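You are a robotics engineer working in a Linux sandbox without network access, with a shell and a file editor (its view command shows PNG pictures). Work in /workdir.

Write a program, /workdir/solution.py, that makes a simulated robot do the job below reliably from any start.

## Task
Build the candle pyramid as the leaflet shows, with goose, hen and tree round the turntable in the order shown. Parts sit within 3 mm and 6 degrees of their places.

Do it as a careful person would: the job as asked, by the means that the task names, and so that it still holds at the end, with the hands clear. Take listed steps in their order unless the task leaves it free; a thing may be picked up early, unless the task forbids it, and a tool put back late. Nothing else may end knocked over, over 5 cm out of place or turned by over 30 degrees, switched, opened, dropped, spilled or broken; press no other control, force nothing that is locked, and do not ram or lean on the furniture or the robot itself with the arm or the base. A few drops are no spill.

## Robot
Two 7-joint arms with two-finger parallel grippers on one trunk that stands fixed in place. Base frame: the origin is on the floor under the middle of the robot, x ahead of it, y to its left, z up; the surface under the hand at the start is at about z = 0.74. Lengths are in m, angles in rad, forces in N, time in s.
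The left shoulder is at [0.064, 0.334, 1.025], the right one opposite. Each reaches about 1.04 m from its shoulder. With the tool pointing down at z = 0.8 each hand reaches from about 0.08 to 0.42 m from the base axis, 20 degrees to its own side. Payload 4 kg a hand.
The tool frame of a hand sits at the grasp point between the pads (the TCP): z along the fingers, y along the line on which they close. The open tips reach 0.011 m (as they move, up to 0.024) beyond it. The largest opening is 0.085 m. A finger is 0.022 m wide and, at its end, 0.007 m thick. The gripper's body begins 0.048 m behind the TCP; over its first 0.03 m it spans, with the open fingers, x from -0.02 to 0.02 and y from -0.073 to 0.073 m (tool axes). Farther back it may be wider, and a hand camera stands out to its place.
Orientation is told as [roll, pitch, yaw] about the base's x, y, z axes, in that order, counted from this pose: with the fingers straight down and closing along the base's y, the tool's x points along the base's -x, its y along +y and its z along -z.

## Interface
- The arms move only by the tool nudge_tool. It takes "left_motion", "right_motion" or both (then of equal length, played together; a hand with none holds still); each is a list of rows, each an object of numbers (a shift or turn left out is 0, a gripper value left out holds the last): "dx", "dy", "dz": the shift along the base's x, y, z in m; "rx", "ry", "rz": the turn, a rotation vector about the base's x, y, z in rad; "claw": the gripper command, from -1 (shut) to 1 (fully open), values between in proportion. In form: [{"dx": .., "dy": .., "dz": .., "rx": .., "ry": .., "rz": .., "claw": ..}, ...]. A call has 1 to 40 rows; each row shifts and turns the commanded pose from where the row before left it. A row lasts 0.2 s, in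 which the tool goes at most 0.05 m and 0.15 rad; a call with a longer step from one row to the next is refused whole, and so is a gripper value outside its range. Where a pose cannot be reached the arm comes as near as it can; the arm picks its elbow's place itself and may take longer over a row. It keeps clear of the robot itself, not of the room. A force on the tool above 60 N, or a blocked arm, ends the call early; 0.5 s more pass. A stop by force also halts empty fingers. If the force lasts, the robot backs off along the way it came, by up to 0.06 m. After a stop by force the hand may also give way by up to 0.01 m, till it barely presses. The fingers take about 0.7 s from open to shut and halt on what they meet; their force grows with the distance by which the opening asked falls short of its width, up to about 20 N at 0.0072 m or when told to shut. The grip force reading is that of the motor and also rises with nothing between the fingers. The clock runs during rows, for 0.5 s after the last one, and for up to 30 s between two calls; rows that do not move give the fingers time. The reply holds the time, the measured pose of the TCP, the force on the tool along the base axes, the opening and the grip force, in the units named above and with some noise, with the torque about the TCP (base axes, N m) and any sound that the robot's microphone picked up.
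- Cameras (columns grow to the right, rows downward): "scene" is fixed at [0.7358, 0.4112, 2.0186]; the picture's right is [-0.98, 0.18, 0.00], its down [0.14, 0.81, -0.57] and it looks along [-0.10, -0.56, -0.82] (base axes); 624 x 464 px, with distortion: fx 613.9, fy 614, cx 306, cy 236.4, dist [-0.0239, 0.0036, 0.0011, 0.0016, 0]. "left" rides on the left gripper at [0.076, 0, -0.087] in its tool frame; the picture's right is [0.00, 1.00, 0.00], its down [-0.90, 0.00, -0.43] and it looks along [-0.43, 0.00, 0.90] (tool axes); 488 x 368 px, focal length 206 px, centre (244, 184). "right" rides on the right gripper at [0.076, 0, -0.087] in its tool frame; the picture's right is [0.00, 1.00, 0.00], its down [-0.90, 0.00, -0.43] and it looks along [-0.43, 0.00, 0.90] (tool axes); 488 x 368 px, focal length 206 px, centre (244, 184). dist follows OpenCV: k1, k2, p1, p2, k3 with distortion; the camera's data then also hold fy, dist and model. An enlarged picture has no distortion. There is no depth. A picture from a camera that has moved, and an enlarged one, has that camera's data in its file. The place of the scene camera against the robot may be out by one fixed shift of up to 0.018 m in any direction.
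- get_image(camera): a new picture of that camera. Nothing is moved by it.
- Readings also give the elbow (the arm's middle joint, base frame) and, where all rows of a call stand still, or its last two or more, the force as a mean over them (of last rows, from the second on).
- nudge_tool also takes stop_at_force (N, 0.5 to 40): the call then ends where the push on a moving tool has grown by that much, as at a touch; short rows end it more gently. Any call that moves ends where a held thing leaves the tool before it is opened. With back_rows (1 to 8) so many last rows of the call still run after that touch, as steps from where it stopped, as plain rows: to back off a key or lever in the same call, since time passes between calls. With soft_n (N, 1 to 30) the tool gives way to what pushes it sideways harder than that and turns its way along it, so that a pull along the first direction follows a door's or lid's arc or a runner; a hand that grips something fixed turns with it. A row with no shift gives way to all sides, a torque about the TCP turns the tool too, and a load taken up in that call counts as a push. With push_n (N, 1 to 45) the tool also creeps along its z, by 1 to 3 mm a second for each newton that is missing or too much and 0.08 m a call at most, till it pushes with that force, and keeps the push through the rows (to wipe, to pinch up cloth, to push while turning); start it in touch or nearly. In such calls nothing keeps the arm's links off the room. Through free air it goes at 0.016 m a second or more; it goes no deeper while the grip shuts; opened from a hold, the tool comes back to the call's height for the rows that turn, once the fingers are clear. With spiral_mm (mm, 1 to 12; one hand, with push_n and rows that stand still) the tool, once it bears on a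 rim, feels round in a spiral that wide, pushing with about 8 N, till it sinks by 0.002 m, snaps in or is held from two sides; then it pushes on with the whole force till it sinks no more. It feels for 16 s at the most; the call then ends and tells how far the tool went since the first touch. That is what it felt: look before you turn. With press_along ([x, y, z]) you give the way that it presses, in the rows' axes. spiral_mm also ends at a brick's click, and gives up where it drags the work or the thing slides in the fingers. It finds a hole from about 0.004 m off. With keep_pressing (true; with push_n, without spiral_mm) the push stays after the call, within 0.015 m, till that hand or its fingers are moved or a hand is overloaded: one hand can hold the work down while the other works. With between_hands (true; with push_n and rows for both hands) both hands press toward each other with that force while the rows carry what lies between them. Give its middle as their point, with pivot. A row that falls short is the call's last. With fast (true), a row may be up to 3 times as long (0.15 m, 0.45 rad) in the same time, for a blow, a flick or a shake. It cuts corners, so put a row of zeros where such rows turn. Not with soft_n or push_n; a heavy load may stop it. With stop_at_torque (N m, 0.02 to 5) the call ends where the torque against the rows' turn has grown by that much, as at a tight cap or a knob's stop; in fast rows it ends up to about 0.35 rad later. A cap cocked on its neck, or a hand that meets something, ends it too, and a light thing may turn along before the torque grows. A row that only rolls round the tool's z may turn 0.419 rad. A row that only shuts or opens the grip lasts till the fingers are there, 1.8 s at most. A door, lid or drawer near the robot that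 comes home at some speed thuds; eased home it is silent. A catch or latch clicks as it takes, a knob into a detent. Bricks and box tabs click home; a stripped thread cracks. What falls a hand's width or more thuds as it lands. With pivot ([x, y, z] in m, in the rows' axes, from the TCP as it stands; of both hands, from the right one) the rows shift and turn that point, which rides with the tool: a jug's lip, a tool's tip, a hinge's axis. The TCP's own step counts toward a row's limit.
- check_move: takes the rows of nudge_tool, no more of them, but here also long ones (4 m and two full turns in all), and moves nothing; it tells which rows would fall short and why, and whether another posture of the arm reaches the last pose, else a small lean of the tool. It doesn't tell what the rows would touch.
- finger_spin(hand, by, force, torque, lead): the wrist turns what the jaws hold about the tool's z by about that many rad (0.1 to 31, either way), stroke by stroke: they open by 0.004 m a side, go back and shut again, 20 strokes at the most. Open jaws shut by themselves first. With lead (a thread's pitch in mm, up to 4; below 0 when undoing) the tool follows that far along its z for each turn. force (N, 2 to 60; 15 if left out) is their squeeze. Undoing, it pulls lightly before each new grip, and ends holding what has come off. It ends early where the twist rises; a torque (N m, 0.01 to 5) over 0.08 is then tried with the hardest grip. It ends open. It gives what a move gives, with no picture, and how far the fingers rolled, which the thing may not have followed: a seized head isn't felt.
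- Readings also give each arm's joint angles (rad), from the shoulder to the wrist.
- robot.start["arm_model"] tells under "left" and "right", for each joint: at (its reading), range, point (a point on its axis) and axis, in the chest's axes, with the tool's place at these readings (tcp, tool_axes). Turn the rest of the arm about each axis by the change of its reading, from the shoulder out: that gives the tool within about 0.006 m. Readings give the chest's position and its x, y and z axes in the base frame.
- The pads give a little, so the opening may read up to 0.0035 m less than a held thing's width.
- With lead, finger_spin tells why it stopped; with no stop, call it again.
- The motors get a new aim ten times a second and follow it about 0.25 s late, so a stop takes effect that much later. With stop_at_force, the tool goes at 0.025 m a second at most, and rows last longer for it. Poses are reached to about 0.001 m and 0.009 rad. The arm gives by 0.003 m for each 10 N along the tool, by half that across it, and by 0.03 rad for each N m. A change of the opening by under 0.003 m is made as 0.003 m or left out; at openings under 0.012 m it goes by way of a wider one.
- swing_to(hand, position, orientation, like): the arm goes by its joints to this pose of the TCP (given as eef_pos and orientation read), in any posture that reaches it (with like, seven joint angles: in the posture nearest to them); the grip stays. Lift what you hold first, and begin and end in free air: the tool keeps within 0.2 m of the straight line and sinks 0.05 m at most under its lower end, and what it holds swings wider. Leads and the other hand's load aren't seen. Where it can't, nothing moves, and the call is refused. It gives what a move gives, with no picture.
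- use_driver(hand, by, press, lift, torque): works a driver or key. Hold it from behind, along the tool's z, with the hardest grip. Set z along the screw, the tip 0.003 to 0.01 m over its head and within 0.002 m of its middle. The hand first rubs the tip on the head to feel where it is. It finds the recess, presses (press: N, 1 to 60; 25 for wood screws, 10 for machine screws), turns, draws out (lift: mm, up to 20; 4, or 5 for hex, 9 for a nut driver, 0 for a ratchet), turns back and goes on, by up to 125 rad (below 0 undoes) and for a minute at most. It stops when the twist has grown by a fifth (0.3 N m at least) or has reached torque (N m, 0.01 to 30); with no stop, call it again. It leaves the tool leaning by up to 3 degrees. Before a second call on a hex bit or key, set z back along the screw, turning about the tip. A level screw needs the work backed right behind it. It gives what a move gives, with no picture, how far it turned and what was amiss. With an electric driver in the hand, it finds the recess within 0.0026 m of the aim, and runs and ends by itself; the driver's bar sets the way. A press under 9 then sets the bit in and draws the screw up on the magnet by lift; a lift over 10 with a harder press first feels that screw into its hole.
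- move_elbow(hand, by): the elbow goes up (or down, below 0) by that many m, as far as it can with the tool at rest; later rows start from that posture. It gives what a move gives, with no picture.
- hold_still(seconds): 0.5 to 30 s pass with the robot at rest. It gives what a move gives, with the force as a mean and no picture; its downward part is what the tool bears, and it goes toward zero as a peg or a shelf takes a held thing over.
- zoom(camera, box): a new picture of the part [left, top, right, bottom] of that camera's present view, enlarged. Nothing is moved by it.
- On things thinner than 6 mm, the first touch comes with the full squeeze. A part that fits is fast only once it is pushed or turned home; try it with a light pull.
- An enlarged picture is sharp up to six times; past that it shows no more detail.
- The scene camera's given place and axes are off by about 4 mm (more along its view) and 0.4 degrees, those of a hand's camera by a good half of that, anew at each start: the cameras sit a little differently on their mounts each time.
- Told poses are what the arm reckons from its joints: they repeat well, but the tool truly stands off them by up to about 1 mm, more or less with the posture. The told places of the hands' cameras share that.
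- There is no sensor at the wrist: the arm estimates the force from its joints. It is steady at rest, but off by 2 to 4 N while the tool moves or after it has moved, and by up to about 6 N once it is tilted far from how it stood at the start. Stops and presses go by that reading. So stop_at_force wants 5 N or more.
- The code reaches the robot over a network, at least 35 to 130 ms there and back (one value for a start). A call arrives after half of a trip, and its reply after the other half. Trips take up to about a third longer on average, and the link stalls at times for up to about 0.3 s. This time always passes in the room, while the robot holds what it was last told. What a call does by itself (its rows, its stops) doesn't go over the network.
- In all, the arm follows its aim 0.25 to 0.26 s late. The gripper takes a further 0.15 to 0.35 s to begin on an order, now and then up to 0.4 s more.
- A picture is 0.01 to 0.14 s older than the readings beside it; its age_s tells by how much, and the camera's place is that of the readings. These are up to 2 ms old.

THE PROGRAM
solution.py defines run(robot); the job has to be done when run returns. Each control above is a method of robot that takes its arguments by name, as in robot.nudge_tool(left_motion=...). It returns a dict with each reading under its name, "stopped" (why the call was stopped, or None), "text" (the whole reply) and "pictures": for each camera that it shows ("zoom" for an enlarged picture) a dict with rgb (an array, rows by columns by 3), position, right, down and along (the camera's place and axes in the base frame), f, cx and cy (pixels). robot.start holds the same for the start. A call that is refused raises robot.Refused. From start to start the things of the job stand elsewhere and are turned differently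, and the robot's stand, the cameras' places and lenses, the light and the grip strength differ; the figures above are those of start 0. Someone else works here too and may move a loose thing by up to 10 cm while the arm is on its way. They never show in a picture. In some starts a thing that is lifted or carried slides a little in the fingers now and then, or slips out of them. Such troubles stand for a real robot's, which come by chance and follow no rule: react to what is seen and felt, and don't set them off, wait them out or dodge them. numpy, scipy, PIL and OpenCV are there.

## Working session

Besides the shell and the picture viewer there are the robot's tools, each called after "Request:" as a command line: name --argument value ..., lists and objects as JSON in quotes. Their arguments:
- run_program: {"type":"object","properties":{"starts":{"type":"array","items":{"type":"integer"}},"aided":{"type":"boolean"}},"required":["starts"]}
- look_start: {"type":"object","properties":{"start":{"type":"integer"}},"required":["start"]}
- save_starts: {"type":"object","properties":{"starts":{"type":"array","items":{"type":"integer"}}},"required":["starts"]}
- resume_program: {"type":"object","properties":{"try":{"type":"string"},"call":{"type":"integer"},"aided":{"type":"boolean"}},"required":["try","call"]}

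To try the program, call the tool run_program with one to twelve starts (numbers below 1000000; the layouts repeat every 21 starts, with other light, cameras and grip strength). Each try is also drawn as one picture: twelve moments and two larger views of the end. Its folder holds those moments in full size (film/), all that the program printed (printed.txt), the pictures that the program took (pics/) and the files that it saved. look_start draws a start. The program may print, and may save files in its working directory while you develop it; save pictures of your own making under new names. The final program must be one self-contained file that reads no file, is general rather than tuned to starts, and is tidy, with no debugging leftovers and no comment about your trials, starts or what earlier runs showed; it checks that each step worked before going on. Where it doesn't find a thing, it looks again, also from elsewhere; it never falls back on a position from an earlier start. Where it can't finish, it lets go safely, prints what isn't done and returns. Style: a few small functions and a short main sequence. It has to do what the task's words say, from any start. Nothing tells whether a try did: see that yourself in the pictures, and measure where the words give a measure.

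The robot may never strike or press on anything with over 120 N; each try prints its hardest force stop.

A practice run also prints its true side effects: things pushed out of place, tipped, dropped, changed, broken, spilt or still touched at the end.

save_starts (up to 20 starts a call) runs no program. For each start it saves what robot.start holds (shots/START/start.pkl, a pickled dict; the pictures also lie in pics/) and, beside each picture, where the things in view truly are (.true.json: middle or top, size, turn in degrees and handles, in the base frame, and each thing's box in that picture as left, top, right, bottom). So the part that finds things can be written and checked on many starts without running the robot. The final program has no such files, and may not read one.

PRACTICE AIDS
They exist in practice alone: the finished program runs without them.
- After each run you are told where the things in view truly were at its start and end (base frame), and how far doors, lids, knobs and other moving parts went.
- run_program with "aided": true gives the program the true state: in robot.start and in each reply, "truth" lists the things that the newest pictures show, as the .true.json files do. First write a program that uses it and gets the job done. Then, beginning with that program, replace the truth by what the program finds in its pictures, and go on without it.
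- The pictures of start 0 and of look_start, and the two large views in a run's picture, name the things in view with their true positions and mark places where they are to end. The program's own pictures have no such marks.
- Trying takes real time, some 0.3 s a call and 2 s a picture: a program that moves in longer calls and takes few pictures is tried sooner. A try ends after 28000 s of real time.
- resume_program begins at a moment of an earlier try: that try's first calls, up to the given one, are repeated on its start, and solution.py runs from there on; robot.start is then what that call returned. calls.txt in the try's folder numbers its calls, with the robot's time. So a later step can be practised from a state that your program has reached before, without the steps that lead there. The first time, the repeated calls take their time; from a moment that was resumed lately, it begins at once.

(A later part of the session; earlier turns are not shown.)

```bash
cd /workdir; cat src/k_task.py
```

```text
# ---------------------------------------------------------------- seats

FIGURES = ("goose", "hen", "tree")
STEPS = ("turntable",) + FIGURES + ("column", "yoke", "candle", "hub", "vane")
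ROTORS = {"turntable": 3, "hub": 6}     # how many times a full turn of each repeats its looks

# How far a part goes into (or over) what takes it, and how many turns about its z are as good.
FITS = {"turntable": (14, 24), "goose": (4, 1), "hen": (4, 1), "tree": (4, 24), "column": (12, 24), "yoke": (47, 3),
        "candle": (16, 24), "hub": (16, 24), "vane": (19, 1)}
VANE_SAG = pose((0.7 * MM, 0, 1.1 * MM), 3.4 * DEG * Y)     # a vane's own weight tips it within its hole's play


class Seat:
    """A place for a part of some kind on another thing."""

    def __init__(self, kind, anchor, at, yaw=0):
        self.kind, self.anchor, self.local = kind, anchor, pose(np.multiply(at, MM), Z * yaw * DEG)
        self.depth, self.repeats = FITS[kind][0] * MM, FITS[kind][1]

    def poses(self):
        return self.anchor.T @ self.local @ yawed(np.arange(self.repeats) * 2 * np.pi / self.repeats)

    def nearest(self, T, height=0.0):
        """The pose at this height over the seat that is turned most like T."""
        R = (inv(self.anchor.T @ self.local) @ T)[:3, :3]
        yaw, step = np.arctan2(R[1, 0] - R[0, 1], R[0, 0] + R[1, 1]), 2 * np.pi / self.repeats
        return self.anchor.T @ self.local @ pose(height * Z, Z * (yaw if self.repeats > 6 else step * round(yaw / step)))

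    def error(self, T):
        """Shift and turn of a part at T from the seat, in the seat's axes."""
        return gap(np.eye(4), inv(self.nearest(T)) @ T)

    def rest(self, T):
        """Where a part that is put in at T comes to rest."""
        return self.nearest(T) @ (VANE_SAG if self.kind == "vane" else np.eye(4))

    def takes(self, thing, doubt=1.0):
        return within(gap(self.rest(thing.T), thing.T), 2.8 * doubt, 5 * doubt)

    def grips(self, thing):
        """Whether a part has gone in far enough to stay there."""
        error = self.error(thing.T)
        return within(error * [1, 1, 0, 1, 1, 1], 6, 20) and -0.005 < error[2] < 0.6 * min(self.depth, 0.012)


def within(step, mm, degrees):
    return norm(step[:3]) < mm * MM and norm(step[3:]) < degrees * DEG


def all_of(rig, kind):
    return [thing for thing in rig.things if thing.kind == kind]


def free_seats(rig, kind):
    """The seats that the next part of this kind may take."""
    anchors = all_of(rig, "hub" if kind == "vane" else "turntable" if kind in FIGURES + ("hub",) else "base")
    if kind in FIGURES:
        rings = THIRDS
        for other in rig.things:
            if other.seat and other.kind in FIGURES:
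                ahead = 120 * (FIGURES.index(kind) - FIGURES.index(other.kind))
                rings = [np.arctan2(*other.seat.local[1::-1, 3]) / DEG + ahead]
        places = [(polar(RING_CIRCLE, a, 22), a + 90) for a in rings]
    else:
        places = {"turntable": [(31 * Z, 0)], "yoke": [(148.5 * Z, 0)], "hub": [(148.3 * Z, 0)],
                  "column": [(polar(SOCKET_CIRCLE, a, 31.8), 0) for a in THIRDS],
                  "candle": [(polar(CUP_CIRCLE, a + 180, 32), 0) for a in THIRDS],
                  "vane": [(polar(HOLE_CIRCLE, a, 28.1), a) for a in SIXTHS]}[kind]
    taken = [thing.seat.local[:3, 3] for thing in all_of(rig, kind) if thing.seat]
    return [Seat(kind, anchor, at, yaw) for anchor in anchors for at, yaw in places
            if (anchor.seat or anchor.kind == "base") and all(norm(at * MM - other) > MM for other in taken)]


def pyramid(rig):
    """The parts as they will stand when all is built."""
    built = types.SimpleNamespace(things=rig.things[:1])
    for kind in STEPS:
        while seats := free_seats(built, kind):
            built.things.append(Thing(kind, seats[0].poses()[0], seats[0]))
            if kind in FIGURES:
                break
    return built.things[1:]


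# ---------------------------------------------------------------- measuring

LOOSE = np.repeat([3 * MM, 4 * DEG], 3)
# How far what takes a part may be from where it is believed to be: three shifts (mm) and three turns (degrees).
PLAY = {name: np.array(spread) * np.repeat([MM, DEG], 3) for name, spread in (
    ("base", (2, 2, 1, 0.2, 0.2, 1)), ("turntable", (1.5, 1.5, 1, 0.4, 0.4, 10)),
    ("shaft", (0.4, 0.4, 0.5, 0.1, 0.1, 0.1)), ("hub", (2, 2, 1, 2, 2, 10)))}


def outline(thing, grow=1.25):
    middle = thing.shape.middle
    return apply(thing.T, middle + grow * (thing.shape.corners - middle))


def locate(rig, thing, views):
    """Fit a thing afresh, from farther off too in case it has shifted; returns whether the pictures show it."""
    others, best = [t for t in rig.things if t is not thing], None
    for size in (0, 1, 2.5, 4):
        trial = Thing(thing.kind, thing.T)
        if size:
            shake(trial, views, others, size * LOOSE)
        fit([trial], views, [LOOSE], others)
        trial.score = trial.match - 0.02 * size - 0.02 * bool(size)
        best = trial if not best or trial.score > best.score else best
        if best.match > 0.8 - 0.15 * size:
            break
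    rig.note("locate", best, views, size, gap(thing.T, best.T))
    thing.match = best.match
    if best.match > DOUBT:
        rig.place(thing, best.T)
    return best.match > DOUBT


def follow_spin(rig, rotor, views):
    """Find how far the turntable or the hub has spun, by the rims of its holes and what stands in them."""
    edges, angles = [rotor.shape.rims[:, :6]], np.linspace(-np.pi, np.pi, 81) / ROTORS[rotor.kind]
    for rider in [t for t in rig.riders(rotor) if t.kind not in ROTORS]:
        T, sharp = inv(rotor.T) @ rider.T, rider.shape.edges[rider.shape.edges[:, 12] > 0][::8]
        edges.append(np.c_[apply(T, sharp[:, :3]), sharp[:, 3:6] @ T[:3, :3].T])
    votes = sum(edge_votes(view, rotor.T @ yawed(angles), np.vstack(edges), 1.6) for view in views)
    if views and votes.max() > 1.15 * votes[abs(angles) < 3.5 * DEG].max():
        rig.note("spun", rotor, angles[votes.argmax()] / DEG, votes.max() / votes[abs(angles) < 3.5 * DEG].max())
        rig.place(rotor, rotor.T @ yawed(angles[votes.argmax()]))


def measure(rig, thing, seat):
    """Fit a part and its anchor in the same pictures; returns the part's error from its seat."""
    anchor, points = seat.anchor, np.vstack([outline(thing), seat.nearest(thing.T)[:3, 3] + 0.05 * BALL])
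    views = rig.pictures(thing, points, rig.arms)
    if anchor.kind == "turntable":
        rig.place(anchor, anchor.seat.nearest(anchor.T))
    if anchor.kind in ROTORS and thing.kind not in ROTORS:
        follow_spin(rig, anchor, views)
    if anchor.kind == "hub":
        locate(rig, anchor, views)
    if not locate(rig, thing, views):
        raise Trouble(f"the {thing.kind} is not seen where it should be")
    trials = [Thing(t.kind, t.T) for t in (thing, anchor)]
    others = [t for t in rig.things if t not in (thing, anchor)]
    fit(trials, views, [LOOSE, PLAY["shaft" if thing.kind == "hub" else anchor.kind]], others, 2.5 * MM)
    rig.note("measure", *trials, views, gap(anchor.T, trials[1].T))
    if trials[1].mismatch > 1 - DOUBT:
        raise Trouble(f"the {anchor.kind} is not seen where it should be")
    for t, trial in zip((thing, anchor), trials):
        rig.place(t, trial.T)
    rig.note("error", thing, seat.error(thing.T))
    return seat.error(thing.T)


def near_seat(thing, seat):
    """Points and normals on a part and its anchor round the joint between them."""
    joint = seat.nearest(thing.T, seat.depth / 2)[:3, 3]
    rows = []
    for t in (thing, seat.anchor):
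        skin = np.c_[apply(t.T, t.shape.skin[:, :3]), t.shape.skin[:, 3:6] @ t.T[:3, :3].T]
        skin = skin[norm(skin[:, :3] - joint) < max(0.035, 0.6 * thing.shape.radius)]
        rows.append(skin[::len(skin) // 60 + 1])
    return np.hsplit(np.vstack(rows), 2)


def watch(rig, worker, postures, seat):
    """Bring the other arm's camera to where it will see a part over its seat, from another side than the worker's."""
    arm, tool = rig.other(worker), worker.forward(postures[:1])[0][0]
    part = Thing(worker.held.kind, pose(seat.depth * seat.anchor.T[:3, 2]) @ tool @ worker.grip)
    points, normals = near_seat(part, seat)
    middle, things = points.mean(0), [part] + [t for t in rig.things if t is not worker.held]
    sight, body = unit((tool @ HAND_CAMERA)[:3, 3] - middle), body_of([worker], postures[0])
    taken = np.vstack([worker.cloud(q) for q in postures])

    def cost(eye):
        way = unit(eye - middle)
        seen = in_sight(eye, points[normals @ way > 0.1], things, body).mean()
        return 4 * (1 - seen) + 3 * (way @ sight) ** 2 + 3 * norm(eye - middle) + way[2] ** 2

    ways = bearing(*grid(range(0, 360, 20), (22, 38, 55)).T)
    eyes = [(distance, way) for distance in (0.27, 0.36, 0.48, 0.65, 0.85) for way in ways]
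    tools = np.array([viewpoints(middle, *eye) for eye in eyes])
    costs = arm.postures(tools.reshape(-1, 4, 4))[1].min(1).reshape(len(eyes), -1)
    costs = np.array([cost(middle + distance * way) if np.isfinite(c).any() else np.inf
                      for (distance, way), c in zip(eyes, costs)])
    camera = arm.T @ HAND_CAMERA
    x, y, z = apply(inv(camera), middle[None])[0]
    framed = abs(x) < 0.8 * z and -0.65 * z < y < 0.15 * z
    if not framed or cost(camera[:3, 3]) > costs.min() + 1.2 or rig.in_the_way(arm, taken):
        rig.travel(arm, tools.reshape(-1, 4, 4), np.repeat(costs, tools.shape[1]), taken)


# ---------------------------------------------------------------- handling the parts

def lift_of(thing):
    """How a part is first moved: out of a socket along its axis, else straight up."""
    return 0.035 * (thing.T[:3, 2] if thing.T[2, 2] > np.cos(6 * DEG) else Z)


def in_place(rig, thing, arms):
    """Look at a thing before it is gripped; False if it has shifted so far that the grasp needs planning anew."""
    before = thing.T
    if not locate(rig, thing, rig.pictures(thing, outline(thing, 1.5), arms)):
        if not rig.holder():
            rig.forget(thing)
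        raise Trouble(f"the {thing.kind} is not where it was")
    return within(gap(before, thing.T), 4, 6)


def close_on(rig, arm, thing, width, tool):
    """From a stand-off, move in to a grasp (given in the part's frame) and shut the fingers on the right width."""
    goal = thing.T @ tool
    stopped = (rig.slide(arm, *backed(goal, (0.8, 0.45)))
               or rig.slide(arm, goal, pace=0.005, stop_at_force=10) or rig.slide(arm, opening=0))
    rig.note("closed", stopped, arm.opening, width, arm.force)
    arm.width = width
    if stopped or not -min(3.5 * MM, 0.6 * width) < arm.opening - width < 2.5 * MM:
        let_go(rig, arm)
        raise Trouble(f"the {arm.side} hand did not get its hold on the {thing.kind}")
    arm.held, arm.grip = thing, inv(arm.T) @ thing.T


def let_go(rig, arm):
    arm.held = None
    rig.slide(arm, opening=max(arm.width + GRIP_PLAY, arm.opening + 4 * MM))
    rig.slide(arm, *backed(arm.aim, [0.3]), pace=0.01)
    rig.slide(arm, *backed(arm.aim, [0.7]))


def release(rig, arm, seat):
    """Leave a part in its seat, and count it as placed unless the pictures show otherwise."""
    thing = arm.held
    let_go(rig, arm)
    thing.seat, thing.T = seat, seat.rest(thing.T)
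    measure(rig, thing, seat)
    if not seat.takes(thing):
        thing.seat, thing.failures = None, thing.failures + 1


def pick(rig, arm, thing, width, tool, postures):
    """Take a part up. One that sits well in a seat is left; a vane stuck in the hub would lift it, and is pressed home."""
    tool, rig.part = inv(thing.T) @ tool, thing
    rig.slide(arm, opening=width + GRIP_PLAY)
    rig.go(arm, postures[1], postures[::2])
    if not in_place(rig, thing, [arm]):
        return
    if seat := next((seat for seat in free_seats(rig, thing.kind) if seat.grips(thing)), None):
        measure(rig, thing, seat)
        if seat.takes(thing):
            thing.seat = seat
            return
    close_on(rig, arm, thing, width, tool)
    if seat and thing.kind == "vane":
        rig.slide(arm, seat.nearest(thing.T) @ inv(arm.grip), pace=0.002, stop_at_force=10)
        release(rig, arm, seat)
    elif rig.slide(arm, pose(lift_of(thing)) @ arm.aim, pace=0.005, stop_at_force=20):
        let_go(rig, arm)
        raise Trouble(f"the {thing.kind} would not come up")


def hand_over(rig, giver, width, tool):
    taker, thing = rig.other(giver), giver.held
    giving, taking = rig.meeting(giver, tool, width)
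    rig.slide(taker, opening=width + GRIP_PLAY)
    rig.go(giver, giving)
    rig.go(taker, taking[1], meeting=True)
    if in_place(rig, thing, rig.arms):
        close_on(rig, taker, thing, width, tool)
        let_go(rig, giver)


def insert(rig, arm, seat):
    """Line a held part up by the pictures and lower it home; if it catches, try a little to either side."""
    thing, height = arm.held, seat.depth
    over = lambda z: seat.nearest(thing.T, z) @ inv(arm.grip)
    unseen = unit((rig.other(arm).T @ HAND_CAMERA - thing.T)[:3, 3] * [1, 1, 0])
    for aside in pose(np.outer((0, 0, 1.5, -1.5), unseen * MM)):
        for _ in range(3):
            rig.slide(arm, over(height + 3 * MM), pace=0.005, stop_at_force=8)
            measure(rig, thing, seat)
            rig.note("aim", seat.error(arm.aim @ arm.grip))
            if within(seat.error(arm.aim @ arm.grip) * [1, 1, 0, 1, 1, 1], 0.6, 1.5):
                break
        way = [aside @ over(height + 1.5 * MM), aside @ over(height - 3 * MM), over(-0.5 * MM)]
        stopped = rig.slide(arm, *way, pace=0.002, stop_at_force=6)
        rig.note("down", bool(stopped), seat.error(thing.T), arm.force)
        if (height := min(measure(rig, thing, seat)[2], seat.depth)) < 2.2 * MM:
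            return
    raise Trouble(f"the {thing.kind} would not go in")


def put(rig, arm, seat, tool, postures):
    """Bring a held part to its seat, unless it proves to sit so far askew in the hand that a new plan is needed."""
    thing = arm.held
    watch(rig, arm, postures, seat)
    rig.go(arm, postures[2])
    watch(rig, arm, postures, seat)
    measure(rig, thing, seat)
    try:
        if within(gap(tool, seat.nearest(thing.T) @ inv(arm.grip)), 4, 6):
            insert(rig, arm, seat)
    finally:
        if arm.held and seat.grips(thing):
            release(rig, arm, seat)
        elif arm.held and (rise := seat.depth + HOVER - seat.error(thing.T)[2]) > 0.01:
            rig.slide(arm, pose(rise * seat.anchor.T[:3, 2]) @ arm.aim, pace=0.01)


def spin(rig, rotor, angle):
    """Take the turntable or the hub by its middle and turn it, by this angle or as much of it as an arm can."""
    tools, widths, costs, turns = grasps_of(rotor.kind)
    tools, riders = rotor.T @ turns @ tools[:, None], rig.riders(rotor)
    near = rig.clouds([t for t in rig.things if t in riders + [rotor] or norm(gap(rotor.T, t.T)[:2]) > 0.1])
    for part in np.unique(np.minimum(abs(angle), np.array([25, 45, 65, 100]) * DEG))[::-1]:
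        arc = about(rotor.T, np.linspace(0, np.sign(angle) * part, int(part / (12 * DEG)) + 2))
        space = Space(rig.table.height, rig.clouds([rotor]) + [apply(inv(T), c) for T in arc[1:] for c in near])
        options = []
        for arm in [arm for arm in rig.arms if not arm.held]:
            ends = arm.postures((arc[-1] @ tools).reshape(-1, 4, 4))[1].min(1).reshape(tools.shape[:2])
            access = Access(arm, space, tools, widths, 0.003 * Z, ends + costs[:, None])
            while (k := access.cheapest()) is not None:
                m, tool, postures = access.best(k)
                if (way := arm.sweep(postures[0], np.vstack([arc @ tool, backed(arc[-1] @ tool, [1])]))) is not None:
                    options.append((access.cost[k, m], arm, widths[k], inv(rotor.T) @ tool, postures[1], way))
                    break
                access.cost[k, m] = np.inf
        if options:
            return turn_rotor(rig, rotor, arc, *min(options, key=lambda option: option[0])[1:])
    raise Trouble(f"no way was found to spin the {rotor.kind}")


def turn_rotor(rig, rotor, arc, arm, width, tool, start, way):
    rig.slide(arm, opening=width + GRIP_PLAY)
    rig.go(arm, start, way)
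    close_on(rig, arm, rotor, width, tool)
    before, held, arm.held = rotor.T, arm.aim, None
    rig.slide(arm, *(arc[1:] @ held), pace=0.012)
    rig.place(rotor, before @ yawed(gap(held, arm.aim)[5]))
    let_go(rig, arm)
    views = rig.pictures(rotor, rotor.T[:3, 3] + 0.12 * BALL, [arm])
    follow_spin(rig, rotor, views)
    rig.note("spin", rotor, views, gap(before, rotor.T))


def set_down(rig, arm):
    """Lay what an arm holds on a free patch of the table, the way up in which it rests if the arm can."""
    thing, coming = arm.held, [apply(t.T, t.shape.skin[:, :3]) for t in pyramid(rig)]
    space = Space(rig.table.height, rig.clouds([thing]) + coming)
    cells = rig.table.cells(arm.shoulder, 0.9, 0.04, [0.02])
    room = np.minimum(space.tree.query(cells)[0], rig.table.margin(cells) - 0.04)
    cells = cells[np.argsort(-np.minimum(room, 0.03 + thing.shape.radius) + 0.01 * norm(cells - arm.shoulder))[:40]]
    ups = unit(np.vstack([RESTS[thing.kind], -arm.grip[2, :3], thing.T[2, :3]]))
    rests = pose(turn=unit(np.cross(ups, Z)) * np.arccos(ups[:, 2:])) @ pose(-thing.shape.middle)
    rests[:, 2, 3] -= apply(rests, thing.shape.hull)[..., 2].min(1) + 0.017
    tools = (pose(cells)[:, None, None] @ yawed(np.arange(0, 360, 30) * DEG)[:, None] @ rests) @ inv(arm.grip)
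    costs = np.broadcast_to(2.0 * (np.arange(len(ups)) >= len(ups) - 2), tools.shape[:3]).ravel()
    access = Access(arm, space, tools.reshape(1, -1, 4, 4), [arm.width], 0.04 * Z, costs)
    if access.cheapest() is None:
        raise Trouble(f"no place was found to lay the {thing.kind} down")
    _, tool, postures = access.best(0)
    rig.go(arm, postures[2], postures[:2])
    rig.slide(arm, pose(-3 * MM * Z) @ tool, pace=0.005, stop_at_force=6)
    thing.failures, thing.cramped = thing.failures + 1, False
    let_go(rig, arm)


# ---------------------------------------------------------------- planning a part's way

def handicap(rig, thing):
    """What it counts against taking a part now that it has failed before or that others lie on it."""
    others = Space(-1, [np.zeros((1, 3))] + rig.clouds([t for t in rig.things if t is thing or t.kind not in FITS or t.seat]))
    lifted = apply(pose(np.outer((0.2, 0.5, 1), lift_of(thing))) @ thing.T, thing.shape.skin[:, :3])
    return 0.7 * thing.failures + 6 * (others.clearance(lifted, limit=0.003).min() < 1.5 * MM)


def fetch(rig, parts, clouds=None):
    """The action that picks one of these parts up in any way at all (among other things than now, if given), or None."""
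    (tools, widths, costs, turns), options = grasps_of(parts[0].kind, True), []
    for part, arm in itertools.product(parts, rig.arms):
        noise = 0.5 * part.failures * CHANCE.random(len(costs))
        access = Access(arm, Space(rig.table.height, clouds or rig.clouds([part])), part.T @ turns @ tools[:, None], widths,
                        lift_of(part), (costs + noise)[:, None] + handicap(rig, part))
        if (k := access.cheapest()) is not None:
            options.append((access.cost[k].min(), functools.partial(pick, rig, arm, part, widths[k], *access.best(k)[1:])))
    rig.note("plan", parts[0].kind, min([100 + o[0] for o in options], default=999), "any", None, widths[:1], 0)
    return min(options, key=lambda option: option[0], default=(0, None))[1]


def hemmed_in(rig, part):
    """Whether no hand will get at a loose part once the pyramid has grown as far as its step."""
    if part.cramped is None:
        early = STEPS[:STEPS.index(part.kind) + (part.kind == "vane")]
        things = [t for t in rig.things if t.kind not in early and t.kind != part.kind]
        things += [t for t in pyramid(rig) if t.kind in early]
        grown = [apply(t.T, t.shape.skin[:, :3] + 3 * MM * bool(t.seat) * t.shape.skin[:, 3:6]) for t in things]
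        part.cramped = bool(early) and not fetch(rig, [part], grown)
    return part.cramped


def plan(rig, kind):
    """The next action on the cheapest way of bringing a part of this kind to a free seat, or None."""
    holder, seats = rig.holder(), free_seats(rig, kind)
    parts = [holder.held] if holder else [thing for thing in all_of(rig, kind) if not thing.seat]
    if not seats or not parts:
        return None
    tools, widths, costs, turns = grasps_of(kind)
    failures = min(3, max(part.failures for part in parts))
    costs = costs + 0.5 * failures * CHANCE.random(len(costs))
    rooms = np.full(len(tools), GRIP_ROOM)
    if holder:
        tools, widths = np.vstack([tools, [inv(holder.grip)]]), np.r_[widths, holder.width]
        costs, rooms = np.r_[costs, 0], np.r_[rooms, GRIP_ROOM / 2]
    anchor, places = seats[0].anchor, np.vstack([seat.poses() for seat in seats])
    carried = [part for part in parts if holder or norm(gap(anchor.T, part.T)[:2]) < 0.12]
    spins = np.r_[0, np.arange(-180, 180, 20) + 10 * CHANCE.random() + 5] * DEG
    spins = spins[:len(spins) if anchor.kind in ROTORS and kind != "hub" else 1]

    @functools.cache
    def space(*without, angle=0.0):
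        turning = [anchor] + rig.riders(anchor)
        turned = [apply(about(anchor.T, angle) @ t.T, t.shape.skin[:, :3]) for t in turning]
        return Space(rig.table.height, rig.clouds(list(without) + turning) + turned)

    @functools.cache
    def first(arm):
        if holder:
            return Holding(len(tools))
        return Choice([Access(arm, space(part), part.T @ turns @ tools[:, None], widths, lift_of(part), handicap(rig, part))
                       for part in parts])

    @functools.cache
    def last(arm, count):
        return Choice([Access(arm, space(*carried, angle=a), about(anchor.T, a) @ places @ tools[:, None], widths,
                              anchor.T[:3, 2] * (seats[0].depth + HOVER), bool(a) * (SPIN_COST + 0.25 * abs(a)), rooms)
                       for a in spins[:count]])

    exchange, best = functools.cache(lambda: Exchange(tools, widths, turns)), (np.inf,)
    for count in sorted({1, len(spins)}):
        for passes, arm in itertools.product(range(3 if failures else 2), [holder] if holder else rig.arms):
            end, extra = rig.other(arm) if passes % 2 else arm, passes * PASS_COST
            if best[0] > extra + (count > 1) * (np.inf if holder and np.isfinite(best[0]) else SPIN_COST):
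                cost, chain = cheapest_chain(first(arm), last(end, count), costs, exchange() if passes else None, passes)
                best = min(best, (cost + extra, arm, last(end, count), chain), key=lambda b: b[0])
    if np.isinf(best[0]):
        return functools.partial(set_down, rig, holder) if holder else fetch(rig, parts)
    cost, arm, ending, chain = best
    turn, index, *goal = ending.best(chain[-1])
    rig.note("plan", kind, cost, arm.side, chain, widths[chain], spins[turn] / DEG)
    if turn:
        return functools.partial(spin, rig, anchor, spins[turn])
    if not holder:
        n, _, *start = first(arm).best(chain[0])
        return functools.partial(pick, rig, arm, parts[n], widths[chain[0]], *start)
    if len(chain) > 1:
        taker = exchange().takers[chain[1], exchange().cost[chain[0], chain[1]].argmin()]
        return functools.partial(hand_over, rig, arm, widths[chain[1]], taker)
    return functools.partial(put, rig, arm, seats[index // seats[0].repeats], *goal)
```

```bash
cd /workdir; cat src/j_rig.py src/l_survey.py src/m_main.py
```

```text
# ---------------------------------------------------------------- moving and looking

class Trouble(Exception):
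    """A step did not go as planned."""


class Refusal(Trouble):
    """A move was not begun."""


class Rig:
    """The robot, and the things known to be round it."""

    def __init__(self, robot):
        self.robot, self.table, self.things = robot, Table(), []
        self.headroom, self.leads, self.part = 0.0, [], None
        self.arms = [Arm(robot.start, side) for side in ("left", "right")]
        self.scene = Camera("scene", 12 * MM, 0.5 * DEG)
        self.lenses = {name: dict(picture) for name, picture in robot.start["pictures"].items()}

    def call(self, control, **arguments):
        try:
            reply = getattr(self.robot, control)(**arguments)
        except self.robot.Refused as refusal:
            raise Refusal(f"{control} was refused: {refusal}") from None
        for arm in self.arms:
            if f"{arm.side}_eef_pos" in reply:
                arm.read(reply)
        for arm in self.arms:
            if (thing := arm.held) and (arm.opening < SHUT or "left the tool" in (reply.get("stopped") or "")):
                arm.aim = arm.T
                arm.read(self.robot.nudge_tool(**{f"{arm.side}_motion": [{"claw": -1}]}))
                if arm.opening < SHUT:
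                    arm.held = None
                    if not self.other(arm).held:
                        self.forget(thing)
                        raise Trouble(f"the {thing.kind} slipped out of the {arm.side} hand")
        return reply

    def forget(self, thing):
        """Give up the belief in a thing's pose, and in what stood on it; its place is where to look first."""
        for rider in self.riders(thing):
            self.forget(rider)
        self.things.remove(thing)
        self.leads.append(np.r_[thing.T[:2, 3], self.table.height + 0.02])

    def riders(self, anchor):
        return [thing for thing in self.things if thing.seat and thing.seat.anchor is anchor]

    def place(self, thing, T):
        """Believe a thing to be at T, with all that stands on it."""
        for rider in self.riders(thing):
            self.place(rider, T @ inv(thing.T) @ rider.T)
        thing.T = T
        for arm in self.arms:
            if arm.held is thing:
                arm.grip = inv(arm.T) @ T

    def holder(self):
        return next((arm for arm in self.arms if arm.held), None)

    def other(self, arm):
        return self.arms[arm is self.arms[0]]

    def clouds(self, without=()):
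        return [apply(t.T, t.shape.skin[:, :3]) for t in self.things if t not in without]

    def body(self, arm):
        """The arm as it is now, among everything else as it is now."""
        space = Space(self.table.height + self.headroom, self.clouds([arm.held]) + [self.other(arm).cloud()])
        if arm.held:
            return Body(arm, space, load=apply(arm.grip, arm.held.shape.skin[:, :3]), table=self.table)
        return Body(arm, space)

    def swing(self, arm, path):
        for start, goal in zip([arm.q] + path, path):
            self.stride(arm, start, goal)

    def stride(self, arm, start, goal):
        """Go from one posture to another, in swings that the robot accepts and that keep the tool near a straight line."""
        tools = arm.forward(np.linspace(start, goal, 21))[0]
        way, T = tools[:, :3, 3], tools[-1]
        angles = Rotation.from_matrix(T[:3, :3] @ TOOL_DOWN).as_euler("xyz")
        try:
            if norm(way - np.linspace(way[0], way[-1], 21)).max() > 0.15 or way[:, 2].min() < way[[0, -1], 2].min() - 0.03:
                raise Refusal("the way bends too much")
            stopped = self.call("swing_to", hand=arm.side, position=T[:3, 3].tolist(), orientation=angles.tolist(),
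                                like=goal.tolist())["stopped"]
            arm.aim = arm.T if stopped else T
        except Refusal as refusal:
            self.note("refused", str(refusal)[:60])
            if abs(goal - start).max() > 0.25:
                self.stride(arm, start, (start + goal) / 2)
                return self.stride(arm, (start + goal) / 2, goal)
            stopped = self.slide(arm, T, pace=0.02)
        if stopped:
            raise Trouble(f"the {arm.side} arm was stopped on its way: {stopped}")

    def slide(self, arm, *goals, opening=None, pace=0.03, **options):
        """Move the tool through these poses in straight lines; returns why it was stopped, if it was."""
        rows, poses = [], (arm.aim,) + goals
        for start, goal in zip(poses, goals):
            step = gap(start, goal)
            count = int(max(norm(step[:3]) / pace, norm(step[3:]) / (4 * pace))) + 1
            rows += [dict(zip(("dx", "dy", "dz", "rx", "ry", "rz"), (step / count).tolist())) for _ in range(count)]
        if opening is not None:
            rows = rows or [{}]
            rows[0]["claw"] = float(np.clip(2 * opening / FULL_OPENING - 1, -1, 1))
        for first in range(0, len(rows), 40):
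            stopped = self.call("nudge_tool", **{f"{arm.side}_motion": rows[first:first + 40]}, **options)["stopped"]
            if stopped:
                break
        if not stopped and norm(gap(arm.T, poses[-1])[:3]) > 5 * MM:
            stopped = "it fell short"
        arm.aim = arm.T if stopped else poses[-1]
        return stopped

    def frame(self, arm):
        """The whole view that a hand's camera (or, with no arm, the scene's) has now, without its picture."""
        camera = arm.camera if arm else self.scene
        view = View(self.lenses[camera.name], camera)
        view.told = arm.T @ HAND_CAMERA if arm else view.told
        return view

    def snap(self, arm, points=None):
        """A picture from a hand's camera or the scene's, enlarged to frame these points."""
        whole = self.frame(arm)
        low, high = np.zeros(2), whole.size.astype(float)
        if points is not None:
            pixels = np.clip(whole.project(points)[0], 0, whole.size)
            half = whole.size / 2 * np.clip((np.ptp(pixels, axis=0) / whole.size).max(), 1 / 6, 1)
            middle = np.clip((pixels.min(0) + pixels.max(0)) / 2, half, whole.size - half)
            low, high = middle - half, middle + half
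        reply = self.call("zoom", camera=whole.camera.name, box=np.r_[low, high].round(1).tolist())
        return View(reply["pictures"]["zoom"], whole.camera, body_of(self.arms), points is not None)

    def pictures(self, thing, points, arms):
        """Pictures of these points by the scene's camera and those arms' that have some of a thing in sight."""
        marks, views = apply(thing.T, probes_of(thing.kind)[0][0][:40]), []
        for arm in (*arms, None):
            whole, others = self.frame(arm), [t for t in self.things if t is not thing]
            seen = whole.shows(whole.project(marks)[0]) & in_sight(whole.T[:3, 3], marks, others, body_of(self.arms))
            views += [self.snap(arm, points)] if seen.mean() > 0.15 else []
        return views

    def evidence(self, views):
        return Evidence(views, self.things, self.table)

    def note(self, *_):
        pass

    def in_the_way(self, arm, cloud):
        return Body(arm, Space(-1, [cloud])).gap(arm.q[None], ARMS_ROOM + MM)[0] < ARMS_ROOM

    def go(self, arm, goal, onward=(), meeting=False):
        """Swing an arm to a posture; unless they are meeting, the other arm makes way for that and the onward ones."""
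        other, taken = self.other(arm), np.vstack([arm.cloud(q) for q in (goal, *onward)])
        path = None if not meeting and self.in_the_way(other, taken) else self.body(arm).path(arm.q, goal)
        if not path and not meeting:
            self.park(other, taken)
            path = self.body(arm).path(arm.q, goal)
        if not path:
            raise Trouble(f"no way was found for the {arm.side} arm")
        self.swing(arm, path)

    def travel(self, arm, tools, costs=0.0, taken=None):
        """Take the tool to the best of these poses that is clear of the taken space; False if it can get to none."""
        body = self.body(arm)
        q, cost = arm.postures(tools)
        cost = cost + np.reshape(costs, (-1, 1)) + 0.4 * abs(q - arm.q).max(-1)
        order = np.argsort(cost, axis=None)[:min(2400, np.isfinite(cost).sum())]
        kept = Body(arm, Space(-1, [self.other(arm).cloud() if taken is None else taken]))
        tries = 0
        for batch in np.array_split(order, len(order) // 24 + 1) if len(order) else ():
            goals, ok = arm.follow(q.reshape(-1, 7)[batch], tools[batch // q.shape[1]])
            ok &= (body.room(goals) > TRAVEL_ROOM) & (kept.gap(goals, ARMS_ROOM + MM) > ARMS_ROOM)
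            if ok.any():
                if path := body.path(arm.q, goals[ok][0]):
                    self.swing(arm, path)
                    return True
                if (tries := tries + 1) > 3:
                    break
        return False

    def park(self, arm, taken=None):
        """Take an arm to where it hides little from the scene's camera: back and up, or with a load over the table."""
        places = arm.shoulder + polar(0.36, np.sign(arm.shoulder[1]) * np.arange(-20, 81, 20), 0.03)
        if arm.held:
            places = self.table.cells(arm.shoulder, 0.9, 0.1, [0.2])
            places = places[self.table.margin(places) > 0.1]
        turns = pose(turn=np.outer((0, -0.6), Y))[:, None] @ yawed(np.arange(0, 360, 30) * DEG)
        tools = pose(places[:, None, None], axes=turns[..., :3, :3] @ TOOL_DOWN).reshape(-1, 4, 4)
        eye, along = (np.array(self.lenses["scene"][key]) for key in ("position", "along"))
        ways = unit((self.things[0].T[:3, 3] - eye) if self.things else along)
        aside = np.arccos(unit(tools[:, :3, 3] - 0.15 * tools[:, :3, 2] - eye) @ ways)
        self.travel(arm, tools, 8 * np.maximum(0.55 - aside, 0), taken)

    def meeting(self, giver, tool, width):
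        """Postures in which the giver holds its part out and the other hand stands off a grasp of it."""
        taker, rng = self.other(giver), CHANCE
        ground = np.array([t.T[:3, 3] for t in self.things if t is not giver.held and t.kind != "leaflet"])
        places = (rng.dirichlet([1, 1, 1], 4000)[..., None] * rng.choice(ground, (4000, 3))).sum(1)
        places[:, 2] = self.table.height + rng.uniform(0.1, 0.36, len(places))
        parts = pose(places, axes=Rotation.random(len(places), rng).as_matrix())
        tools = [parts @ inv(giver.grip), parts @ tool]
        options = [arm.postures(T) for arm, T in zip((giver, taker), tools)]
        costs = [cost + 0.2 * abs(q - arm.q).max(-1) for arm, (q, cost) in zip((giver, taker), options)]
        total = costs[0].min(1) + costs[1].min(1) + 4 * (places[:, 2] - self.table.height)
        total += 20 * np.maximum(0.14 - self.table.margin(places), 0)
        space = Space(self.table.height, self.clouds([giver.held]))
        load = apply(giver.grip, giver.held.shape.skin[:, :3])
        bodies = Body(giver, space, load=load), Body(taker, space, width + GRIP_PLAY)
        for i in np.argsort(total)[:min(300, np.isfinite(total).sum())]:
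            found = [arm.follow(q[i, cost[i].argmin()], backed(T[i], (0, 1)))
                     for arm, (q, _), cost, T in zip((giver, taker), options, costs, tools)]
            if all(ok.all() and body.room(q).min() > TRAVEL_ROOM for body, (q, ok) in zip(bodies, found)):
                (a, radii), (b, _) = (arm.balls(q[:1])[:2] for arm, (q, _) in zip((giver, taker), found))
                if (norm(a[0, :18, None] - b[0]) - radii[:18, None] - radii).min() > 0.03:
                    return found[0][0][0], found[1][0]
        raise Trouble(f"no place was found to pass the {giver.held.kind} from hand to hand")


def viewpoints(target, distance, ways, raised=15):
    """Tool poses whose camera sees the target from these directions, a little above the picture's middle."""
    ways = unit(np.atleast_2d(ways))
    across = unit(np.cross(Z, ways) + 1e-6 * Y)
    eyes = pose(target + distance * ways, axes=np.stack([across, np.cross(across, ways), -ways], -1))
    rolls = yawed(np.arange(0, 360, 30) * DEG) @ pose(turn=-raised * DEG * X) @ inv(HAND_CAMERA)
    return (eyes[:, None] @ rolls).reshape(-1, 4, 4)


def bearing(azimuth, elevation):
    return polar(np.cos(np.multiply(elevation, DEG)), azimuth, np.sin(np.multiply(elevation, DEG)))


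# ---------------------------------------------------------------- the survey

KIT = {"stand": 1, "rack": 1, "yoke": 1, "turntable": 1, "hub": 1, "tree": 1, "hen": 1, "goose": 1, "block": 1,
       "tripod": 1, "column": 3, "candle": 3, "vane": 6}

# Where the holders keep their parts: kind of holder, kinds of part, poses in the holder's frame.
SLOTS = {"stand": (("column", "candle"), pose(grid((-30, 30), (-55, 0, 55), [14.2]) * MM)),
         "rack": (("vane",), pose(grid([0], np.arange(-2.5, 3) * 55, [33.6]) * MM, -3.2 * DEG * X))}


def missing(rig):
    return [kind for kind, count in KIT.items() if len(all_of(rig, kind)) < count]


def look_from(rig, arm, target, side, elevation=58, distance=0.46):
    """Point a hand's camera at a place, from so many degrees to one side of its shoulder; False if it cannot."""
    azimuth = np.arctan2(*(arm.shoulder - target)[1::-1]) / DEG + side
    options = grid((0, -20, 20, -40, 40), (0, -12, 12, -24), (0, 0.08, 0.18))
    tools = [viewpoints(target, distance + c, bearing(azimuth + a, min(elevation + b, 85))) for a, b, c in options]
    return rig.travel(arm, np.vstack(tools), np.repeat(abs(options) @ [0.02, 0.03, 5], len(tools[0])))


def inspect(rig, places, sides=(40, -40)):
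    """Enlarged pictures of these places: by the nearer free hand from either side, then by the scene's camera."""
    views, free = [], [arm for arm in rig.arms if not arm.held]
    for arm in free:
        mine = [place for place in places if min(free, key=lambda a: norm(a.shoulder - place)) is arm]
        mine = sorted(mine, key=lambda place: abs(place[1])) or [min(places, key=lambda p: norm(arm.shoulder - p))]
        for place, side in zip(mine + mine[-1:], itertools.cycle(sides)):
            if look_from(rig, arm, place, side):
                views += [rig.snap(arm, p + 0.17 * BALL * [1, 1, 0.5]) for p in places if norm(p - place) < 0.3]
        rig.park(arm)
    return views + [rig.snap(None, place + 0.17 * BALL) for place in places]


def patches(points, radius, strays=0):
    """The middles of patches of this radius that cover the points but for so many strays, the fullest first."""
    found = []
    while len(points) > strays:
        patch = max(cKDTree(points).query_ball_point(points, radius), key=len)
        found.append((points[patch].min(0) + points[patch].max(0)) / 2)
        points = np.delete(points, patch, 0)
    return found


def spots(rig, views):
    """The middles of the patches of table in which something of the kit's colours is still unexplained."""
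    cells, evidence = rig.table.cells(rig.things[0].T[:3, 3], 0.8, 0.006, [0.012]), rig.evidence(views)
    votes = np.max([evidence.at(cells, colour) for colour in (WOOD, RED, GREEN)], 0)
    return patches(cells[votes > min(0.35, 0.7 * votes.max())], 0.15, 2)[:8]


def fill_slots(rig, holder, views):
    """Add the parts that are seen standing in a holder."""
    kinds, slots = SLOTS[holder.kind]
    evidence = rig.evidence(views)
    for T in holder.T @ slots:
        wanted = [kind for kind in kinds if kind in missing(rig)]
        if wanted and all(norm(gap(T, other.T)[:3]) > 8 * MM for other in rig.things):
            thing = max((judge(kind, [T], evidence) for kind in wanted), key=lambda t: t.score)
            rig.note("slot", thing, thing.score, gap(T, thing.T))
            if thing.match > SURE and norm(gap(T, thing.T)[:3]) < 4 * MM:
                rig.things.append(thing)


def likeness(rig, thing, views):
    """How far the pictures bear a thing out: by its edges and, as figures are much alike in those, by its colours."""
    colours = Evidence(views, [], rig.table).score(thing.kind, thing.T[None])[0] if thing.kind in FIGURES else 0
    return match(thing, views, rig.things, 0.7 * MM)[0] + min(colours, 0.1)


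def fill_seats(rig, views):
    """Add the missing parts that are seen to sit in their seats."""
    for kind in STEPS:
        while rig.part and kind in missing(rig) and (seats := free_seats(rig, kind)):
            seen = [(judge(kind, [seat.rest(seat.poses()[0])], rig.evidence(views)), seat) for seat in seats]
            worth = [likeness(rig, t, views_of(t, views)) * within(seat.error(t.T), 12, 20) for t, seat in seen]
            thing, seat = seen[np.argmax(worth)]
            rig.note("seat", thing, worth, seat.error(thing.T))
            if max(worth) < SURE + 0.05:
                break
            if likeness(rig, Thing(kind, seat.rest(thing.T)), views_of(thing, views)) > max(worth) - 0.1:
                thing.T = seat.rest(thing.T)
            thing.seat = seat if seat.takes(thing, 1.4) else None
            rig.things.append(thing)


def take_stock(rig, views, centre, radius):
    """Add the missing things that the pictures show beyond doubt; holders also serve to correct the cameras."""
    def add(kind, sure):
        thing = find(kind, rig.evidence(views), centre, radius)
        rig.note("found", thing, thing.score - thing.match)
        rig.things += [thing] * bool(thing.match > sure)
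        return thing.match > sure

    for _ in range(2):
        if any([add(kind, SURE - 0.15) for kind in missing(rig) if kind in SLOTS]):
            flat = rig.things[:1] + [thing for thing in rig.things if thing.kind in SLOTS]
            best = [view for thing in flat for view in views_of(thing, [v for v in views if v.enlarged], 12)]
            for reach in (7 * MM, 4 * MM):
                fit(flat, list(dict.fromkeys(best)), [FLAT] * len(flat), rig.things, reach, calibrate=True)
            rig.note("calib", *flat, *[gap(np.eye(4), c.fix) for c in dict.fromkeys(v.camera for v in views)])
        fill_seats(rig, views)
        for holder in [thing for thing in rig.things if thing.kind in SLOTS]:
            fill_slots(rig, holder, views)
        for kind in missing(rig):
            while kind not in SLOTS and kind in missing(rig) and add(kind, SURE):
                pass


def search(rig, views, places, radius):
    """Look at these places, then wherever something is unexplained, till nothing of the kit is missing."""
    centre, rig.headroom, rig.leads = np.mean(places, 0), HEADROOM, []
    try:
        for sides in ((40, -40), (0, 75), (-75, 20), (55, -20)):
            views = views + inspect(rig, places, sides)
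            take_stock(rig, views, centre, radius + norm(places - centre).max())
            if not set(missing(rig)) - {"block", "tripod"}:
                return
            views += [rig.snap(None, apply(rig.things[0].T, 0.65 * BALL * [1, 1, 0]))]
            places, centre, radius = spots(rig, views)[:4] or places, rig.things[0].T[:3, 3], 0.5
    finally:
        rig.headroom = 0


def align_scene(base, view):
    """Shift the scene camera so that it sees the base where the hands' cameras do."""
    shifts = grid(*[np.arange(-42, 43, 1.5) * MM] * 2, [0])
    shift = shifts[edge_votes(view, pose(shifts) @ base.T, contour(base, view, count=150), 1.6).argmax()]
    view.camera.fix = inv(view.told) @ pose(-shift) @ view.T
    fit([base], [view], [np.full(6, 1e-5)], reach=3 * MM, calibrate=True)


def find_base(rig):
    """Find the pyramid's base and correct the cameras on it; returns the pictures that were taken."""
    wide = [rig.snap(arm) for arm in (None, *rig.arms)]
    for azimuth in (0, 45, -45, 80, -80):
        centre, close = find("base", rig.evidence(wide), 0.55 * X, 0.9).T[:3, 3] + 0.02 * Z, []
        scene = rig.snap(None, centre + 0.2 * BALL)
        for arm in rig.arms:
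            for side in (-45, 45):
                if look_from(rig, arm, centre, side):
                    close.append(rig.snap(arm, centre + 0.17 * BALL))
                    wide.append(rig.snap(arm))
            rig.park(arm)
        base = find("base", rig.evidence(close or wide), centre, 0.16)
        base.T[2, 3] = TABLE
        fit([base], close, [FLAT], reach=6 * MM, calibrate=True)
        rig.note("base", base, close, base.T[:3, 3])
        if base.match > SURE:
            align_scene(base, scene)
            rig.things.append(base)
            return close + [scene] + wide
        for arm in rig.arms:
            arm.camera.fix = np.eye(4)
            if look_from(rig, arm, polar(0.75, azimuth, TABLE), 0):
                wide.append(rig.snap(arm))
            rig.park(arm)
    raise Trouble("the pyramid's base was not found")


def survey(rig):
    """Find the table, the leaflet and all of the kit, keeping high above them meanwhile."""
    rig.headroom = HEADROOM
    for arm in rig.arms:
        rig.park(arm)
    views = find_base(rig)
    wide, centre = [view for view in views if not view.enlarged], rig.things[0].T[:3, 3]
    rig.table.height = centre[2]
    rig.things.append(find_leaflet(rig.evidence(wide), centre))
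    rig.table.trace(rig.evidence(wide), centre)
    search(rig, views, spots(rig, wide) or [centre], 0.3)


def belied(rig, thing, views):
    """Whether the pictures show that a thing is not where it is believed to be, nor close by."""
    views = views_of(thing, views)
    if match(thing, views, rig.things, 1.5 * MM)[1] < 0.4:
        return False
    trial = Thing(thing.kind, thing.T)
    fit([trial], views, [LOOSE], [t for t in rig.things if t is not thing], 5 * MM)
    rig.note("doubted", thing, match(thing, views, rig.things, 1.5 * MM), trial, gap(thing.T, trial.T))
    return trial.match < SURE - 0.1 or not within(gap(thing.T, trial.T), 5, 10)


def follow_base(rig):
    """Find the base again after it was shifted, and all that stands on it with it."""
    base = rig.things[0]
    views = inspect(rig, [base.T[:3, 3] + 0.02 * Z])
    others = [t for t in rig.things[1:] if not t.seat]
    found = find("base", Evidence(views, others, rig.table), base.T[:3, 3], 0.25)
    rig.note("base", found, views, gap(base.T, found.T))
    if found.match > SURE:
        rig.place(base, min(found.T @ yawed(np.arange(3) * 120 * DEG), key=lambda T: norm(gap(base.T, T)[3:])))


def follow_rotor(rig, rotor, views):
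    """Find the turntable or the hub again after it may have spun by any angle."""
    follow_spin(rig, rotor, views)
    poses, worth = rotor.T @ yawed(np.arange(ROTORS[rotor.kind]) * 2 * np.pi / ROTORS[rotor.kind]), []
    for T in poses:
        rig.place(rotor, T)
        worth.append(sum(likeness(rig, rider, views) for rider in rig.riders(rotor) if rider.kind not in ROTORS))
    rig.note("riders", rotor, worth)
    rig.place(rotor, poses[np.argmax(worth - 0.15 * (np.arange(len(poses)) > 0))])


def review(rig):
    """Check that every thing is where it is believed to be, and look for those that are not."""
    for arm in rig.arms:
        rig.park(arm)
    standing = [t for t in rig.things if t.kind != "leaflet" and all(t is not arm.held for arm in rig.arms)]
    middles = np.array([apply(t.T, t.shape.middle[None])[0] for t in standing])
    views = [rig.snap(None, place + 0.2 * BALL) for place in patches(middles, 0.13)]
    if belied(rig, rig.things[0], views):
        follow_base(rig)
    for rotor in [t for t in standing if t.kind in ROTORS and t.seat]:
        follow_rotor(rig, rotor, views_of(rotor, views))
    for thing in standing[1:]:
        if thing in rig.things and belied(rig, thing, views):
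            rig.forget(thing)
    rig.note("review", views, missing(rig))
    if rig.leads or set(missing(rig)) & set(STEPS):
        search(rig, views, patches(np.array(rig.leads or [rig.things[0].T[:3, 3]]), 0.12), 0.25)


# ---------------------------------------------------------------- the job

def undone(rig):
    """The leaflet's steps that are not done, in their order."""
    return [kind for kind in STEPS if sum(bool(thing.seat) for thing in all_of(rig, kind)) < KIT[kind]]


def advance(rig):
    """Do the next action towards the first step that is not done; parts that it would hem in are moved away first."""
    kind, holder = undone(rig)[0], rig.holder()
    if holder and (holder.held.kind != kind or holder.held.failures > 2 and CHANCE.random() < 0.5):
        return set_down(rig, holder)
    later = [] if holder else [t for t in rig.things if t.kind in undone(rig)[1:] and not t.seat and t.failures < 4]
    rescues = (fetch(rig, [part]) for part in later if hemmed_in(rig, part))
    if not (action := next(filter(None, rescues), None) or plan(rig, kind)):
        raise Trouble(f"no way was found to bring a {kind} to its place")
    action()


def build(rig):
    """Work through the steps, looking everything over after each setback and at the end."""
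    unsure, most, idle = False, 0, 0
    while idle < PATIENCE:
        try:
            if unsure or not undone(rig):
                review(rig)
                if not undone(rig):
                    return
            unsure = False
            advance(rig)
            idle += 1
        except Trouble as trouble:
            print(f"Setback: {trouble}.")
            rig.note("trouble", trouble)
            unsure, idle = True, idle + 3
            if rig.part:
                rig.part.failures += 1
        if (seated := sum(bool(thing.seat) for thing in rig.things)) > most:
            most, idle = seated, 0


def withdraw(rig):
    """Lay down whatever is still held and draw both hands back."""
    for arm in rig.arms:
        for _ in range(3):
            try:
                if arm.held:
                    set_down(rig, arm)
                rig.park(arm)
                break
            except Trouble as trouble:
                print(f"Setback: {trouble}.")


def run(robot):
    rig = Rig(robot)
    try:
        survey(rig)
        build(rig)
    except Trouble as trouble:
        print(f"Stopped: {trouble}.")
    if undone(rig):
        withdraw(rig)
    print("Not done: " + ", ".join(undone(rig)) if undone(rig) else "The pyramid is built.")
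```

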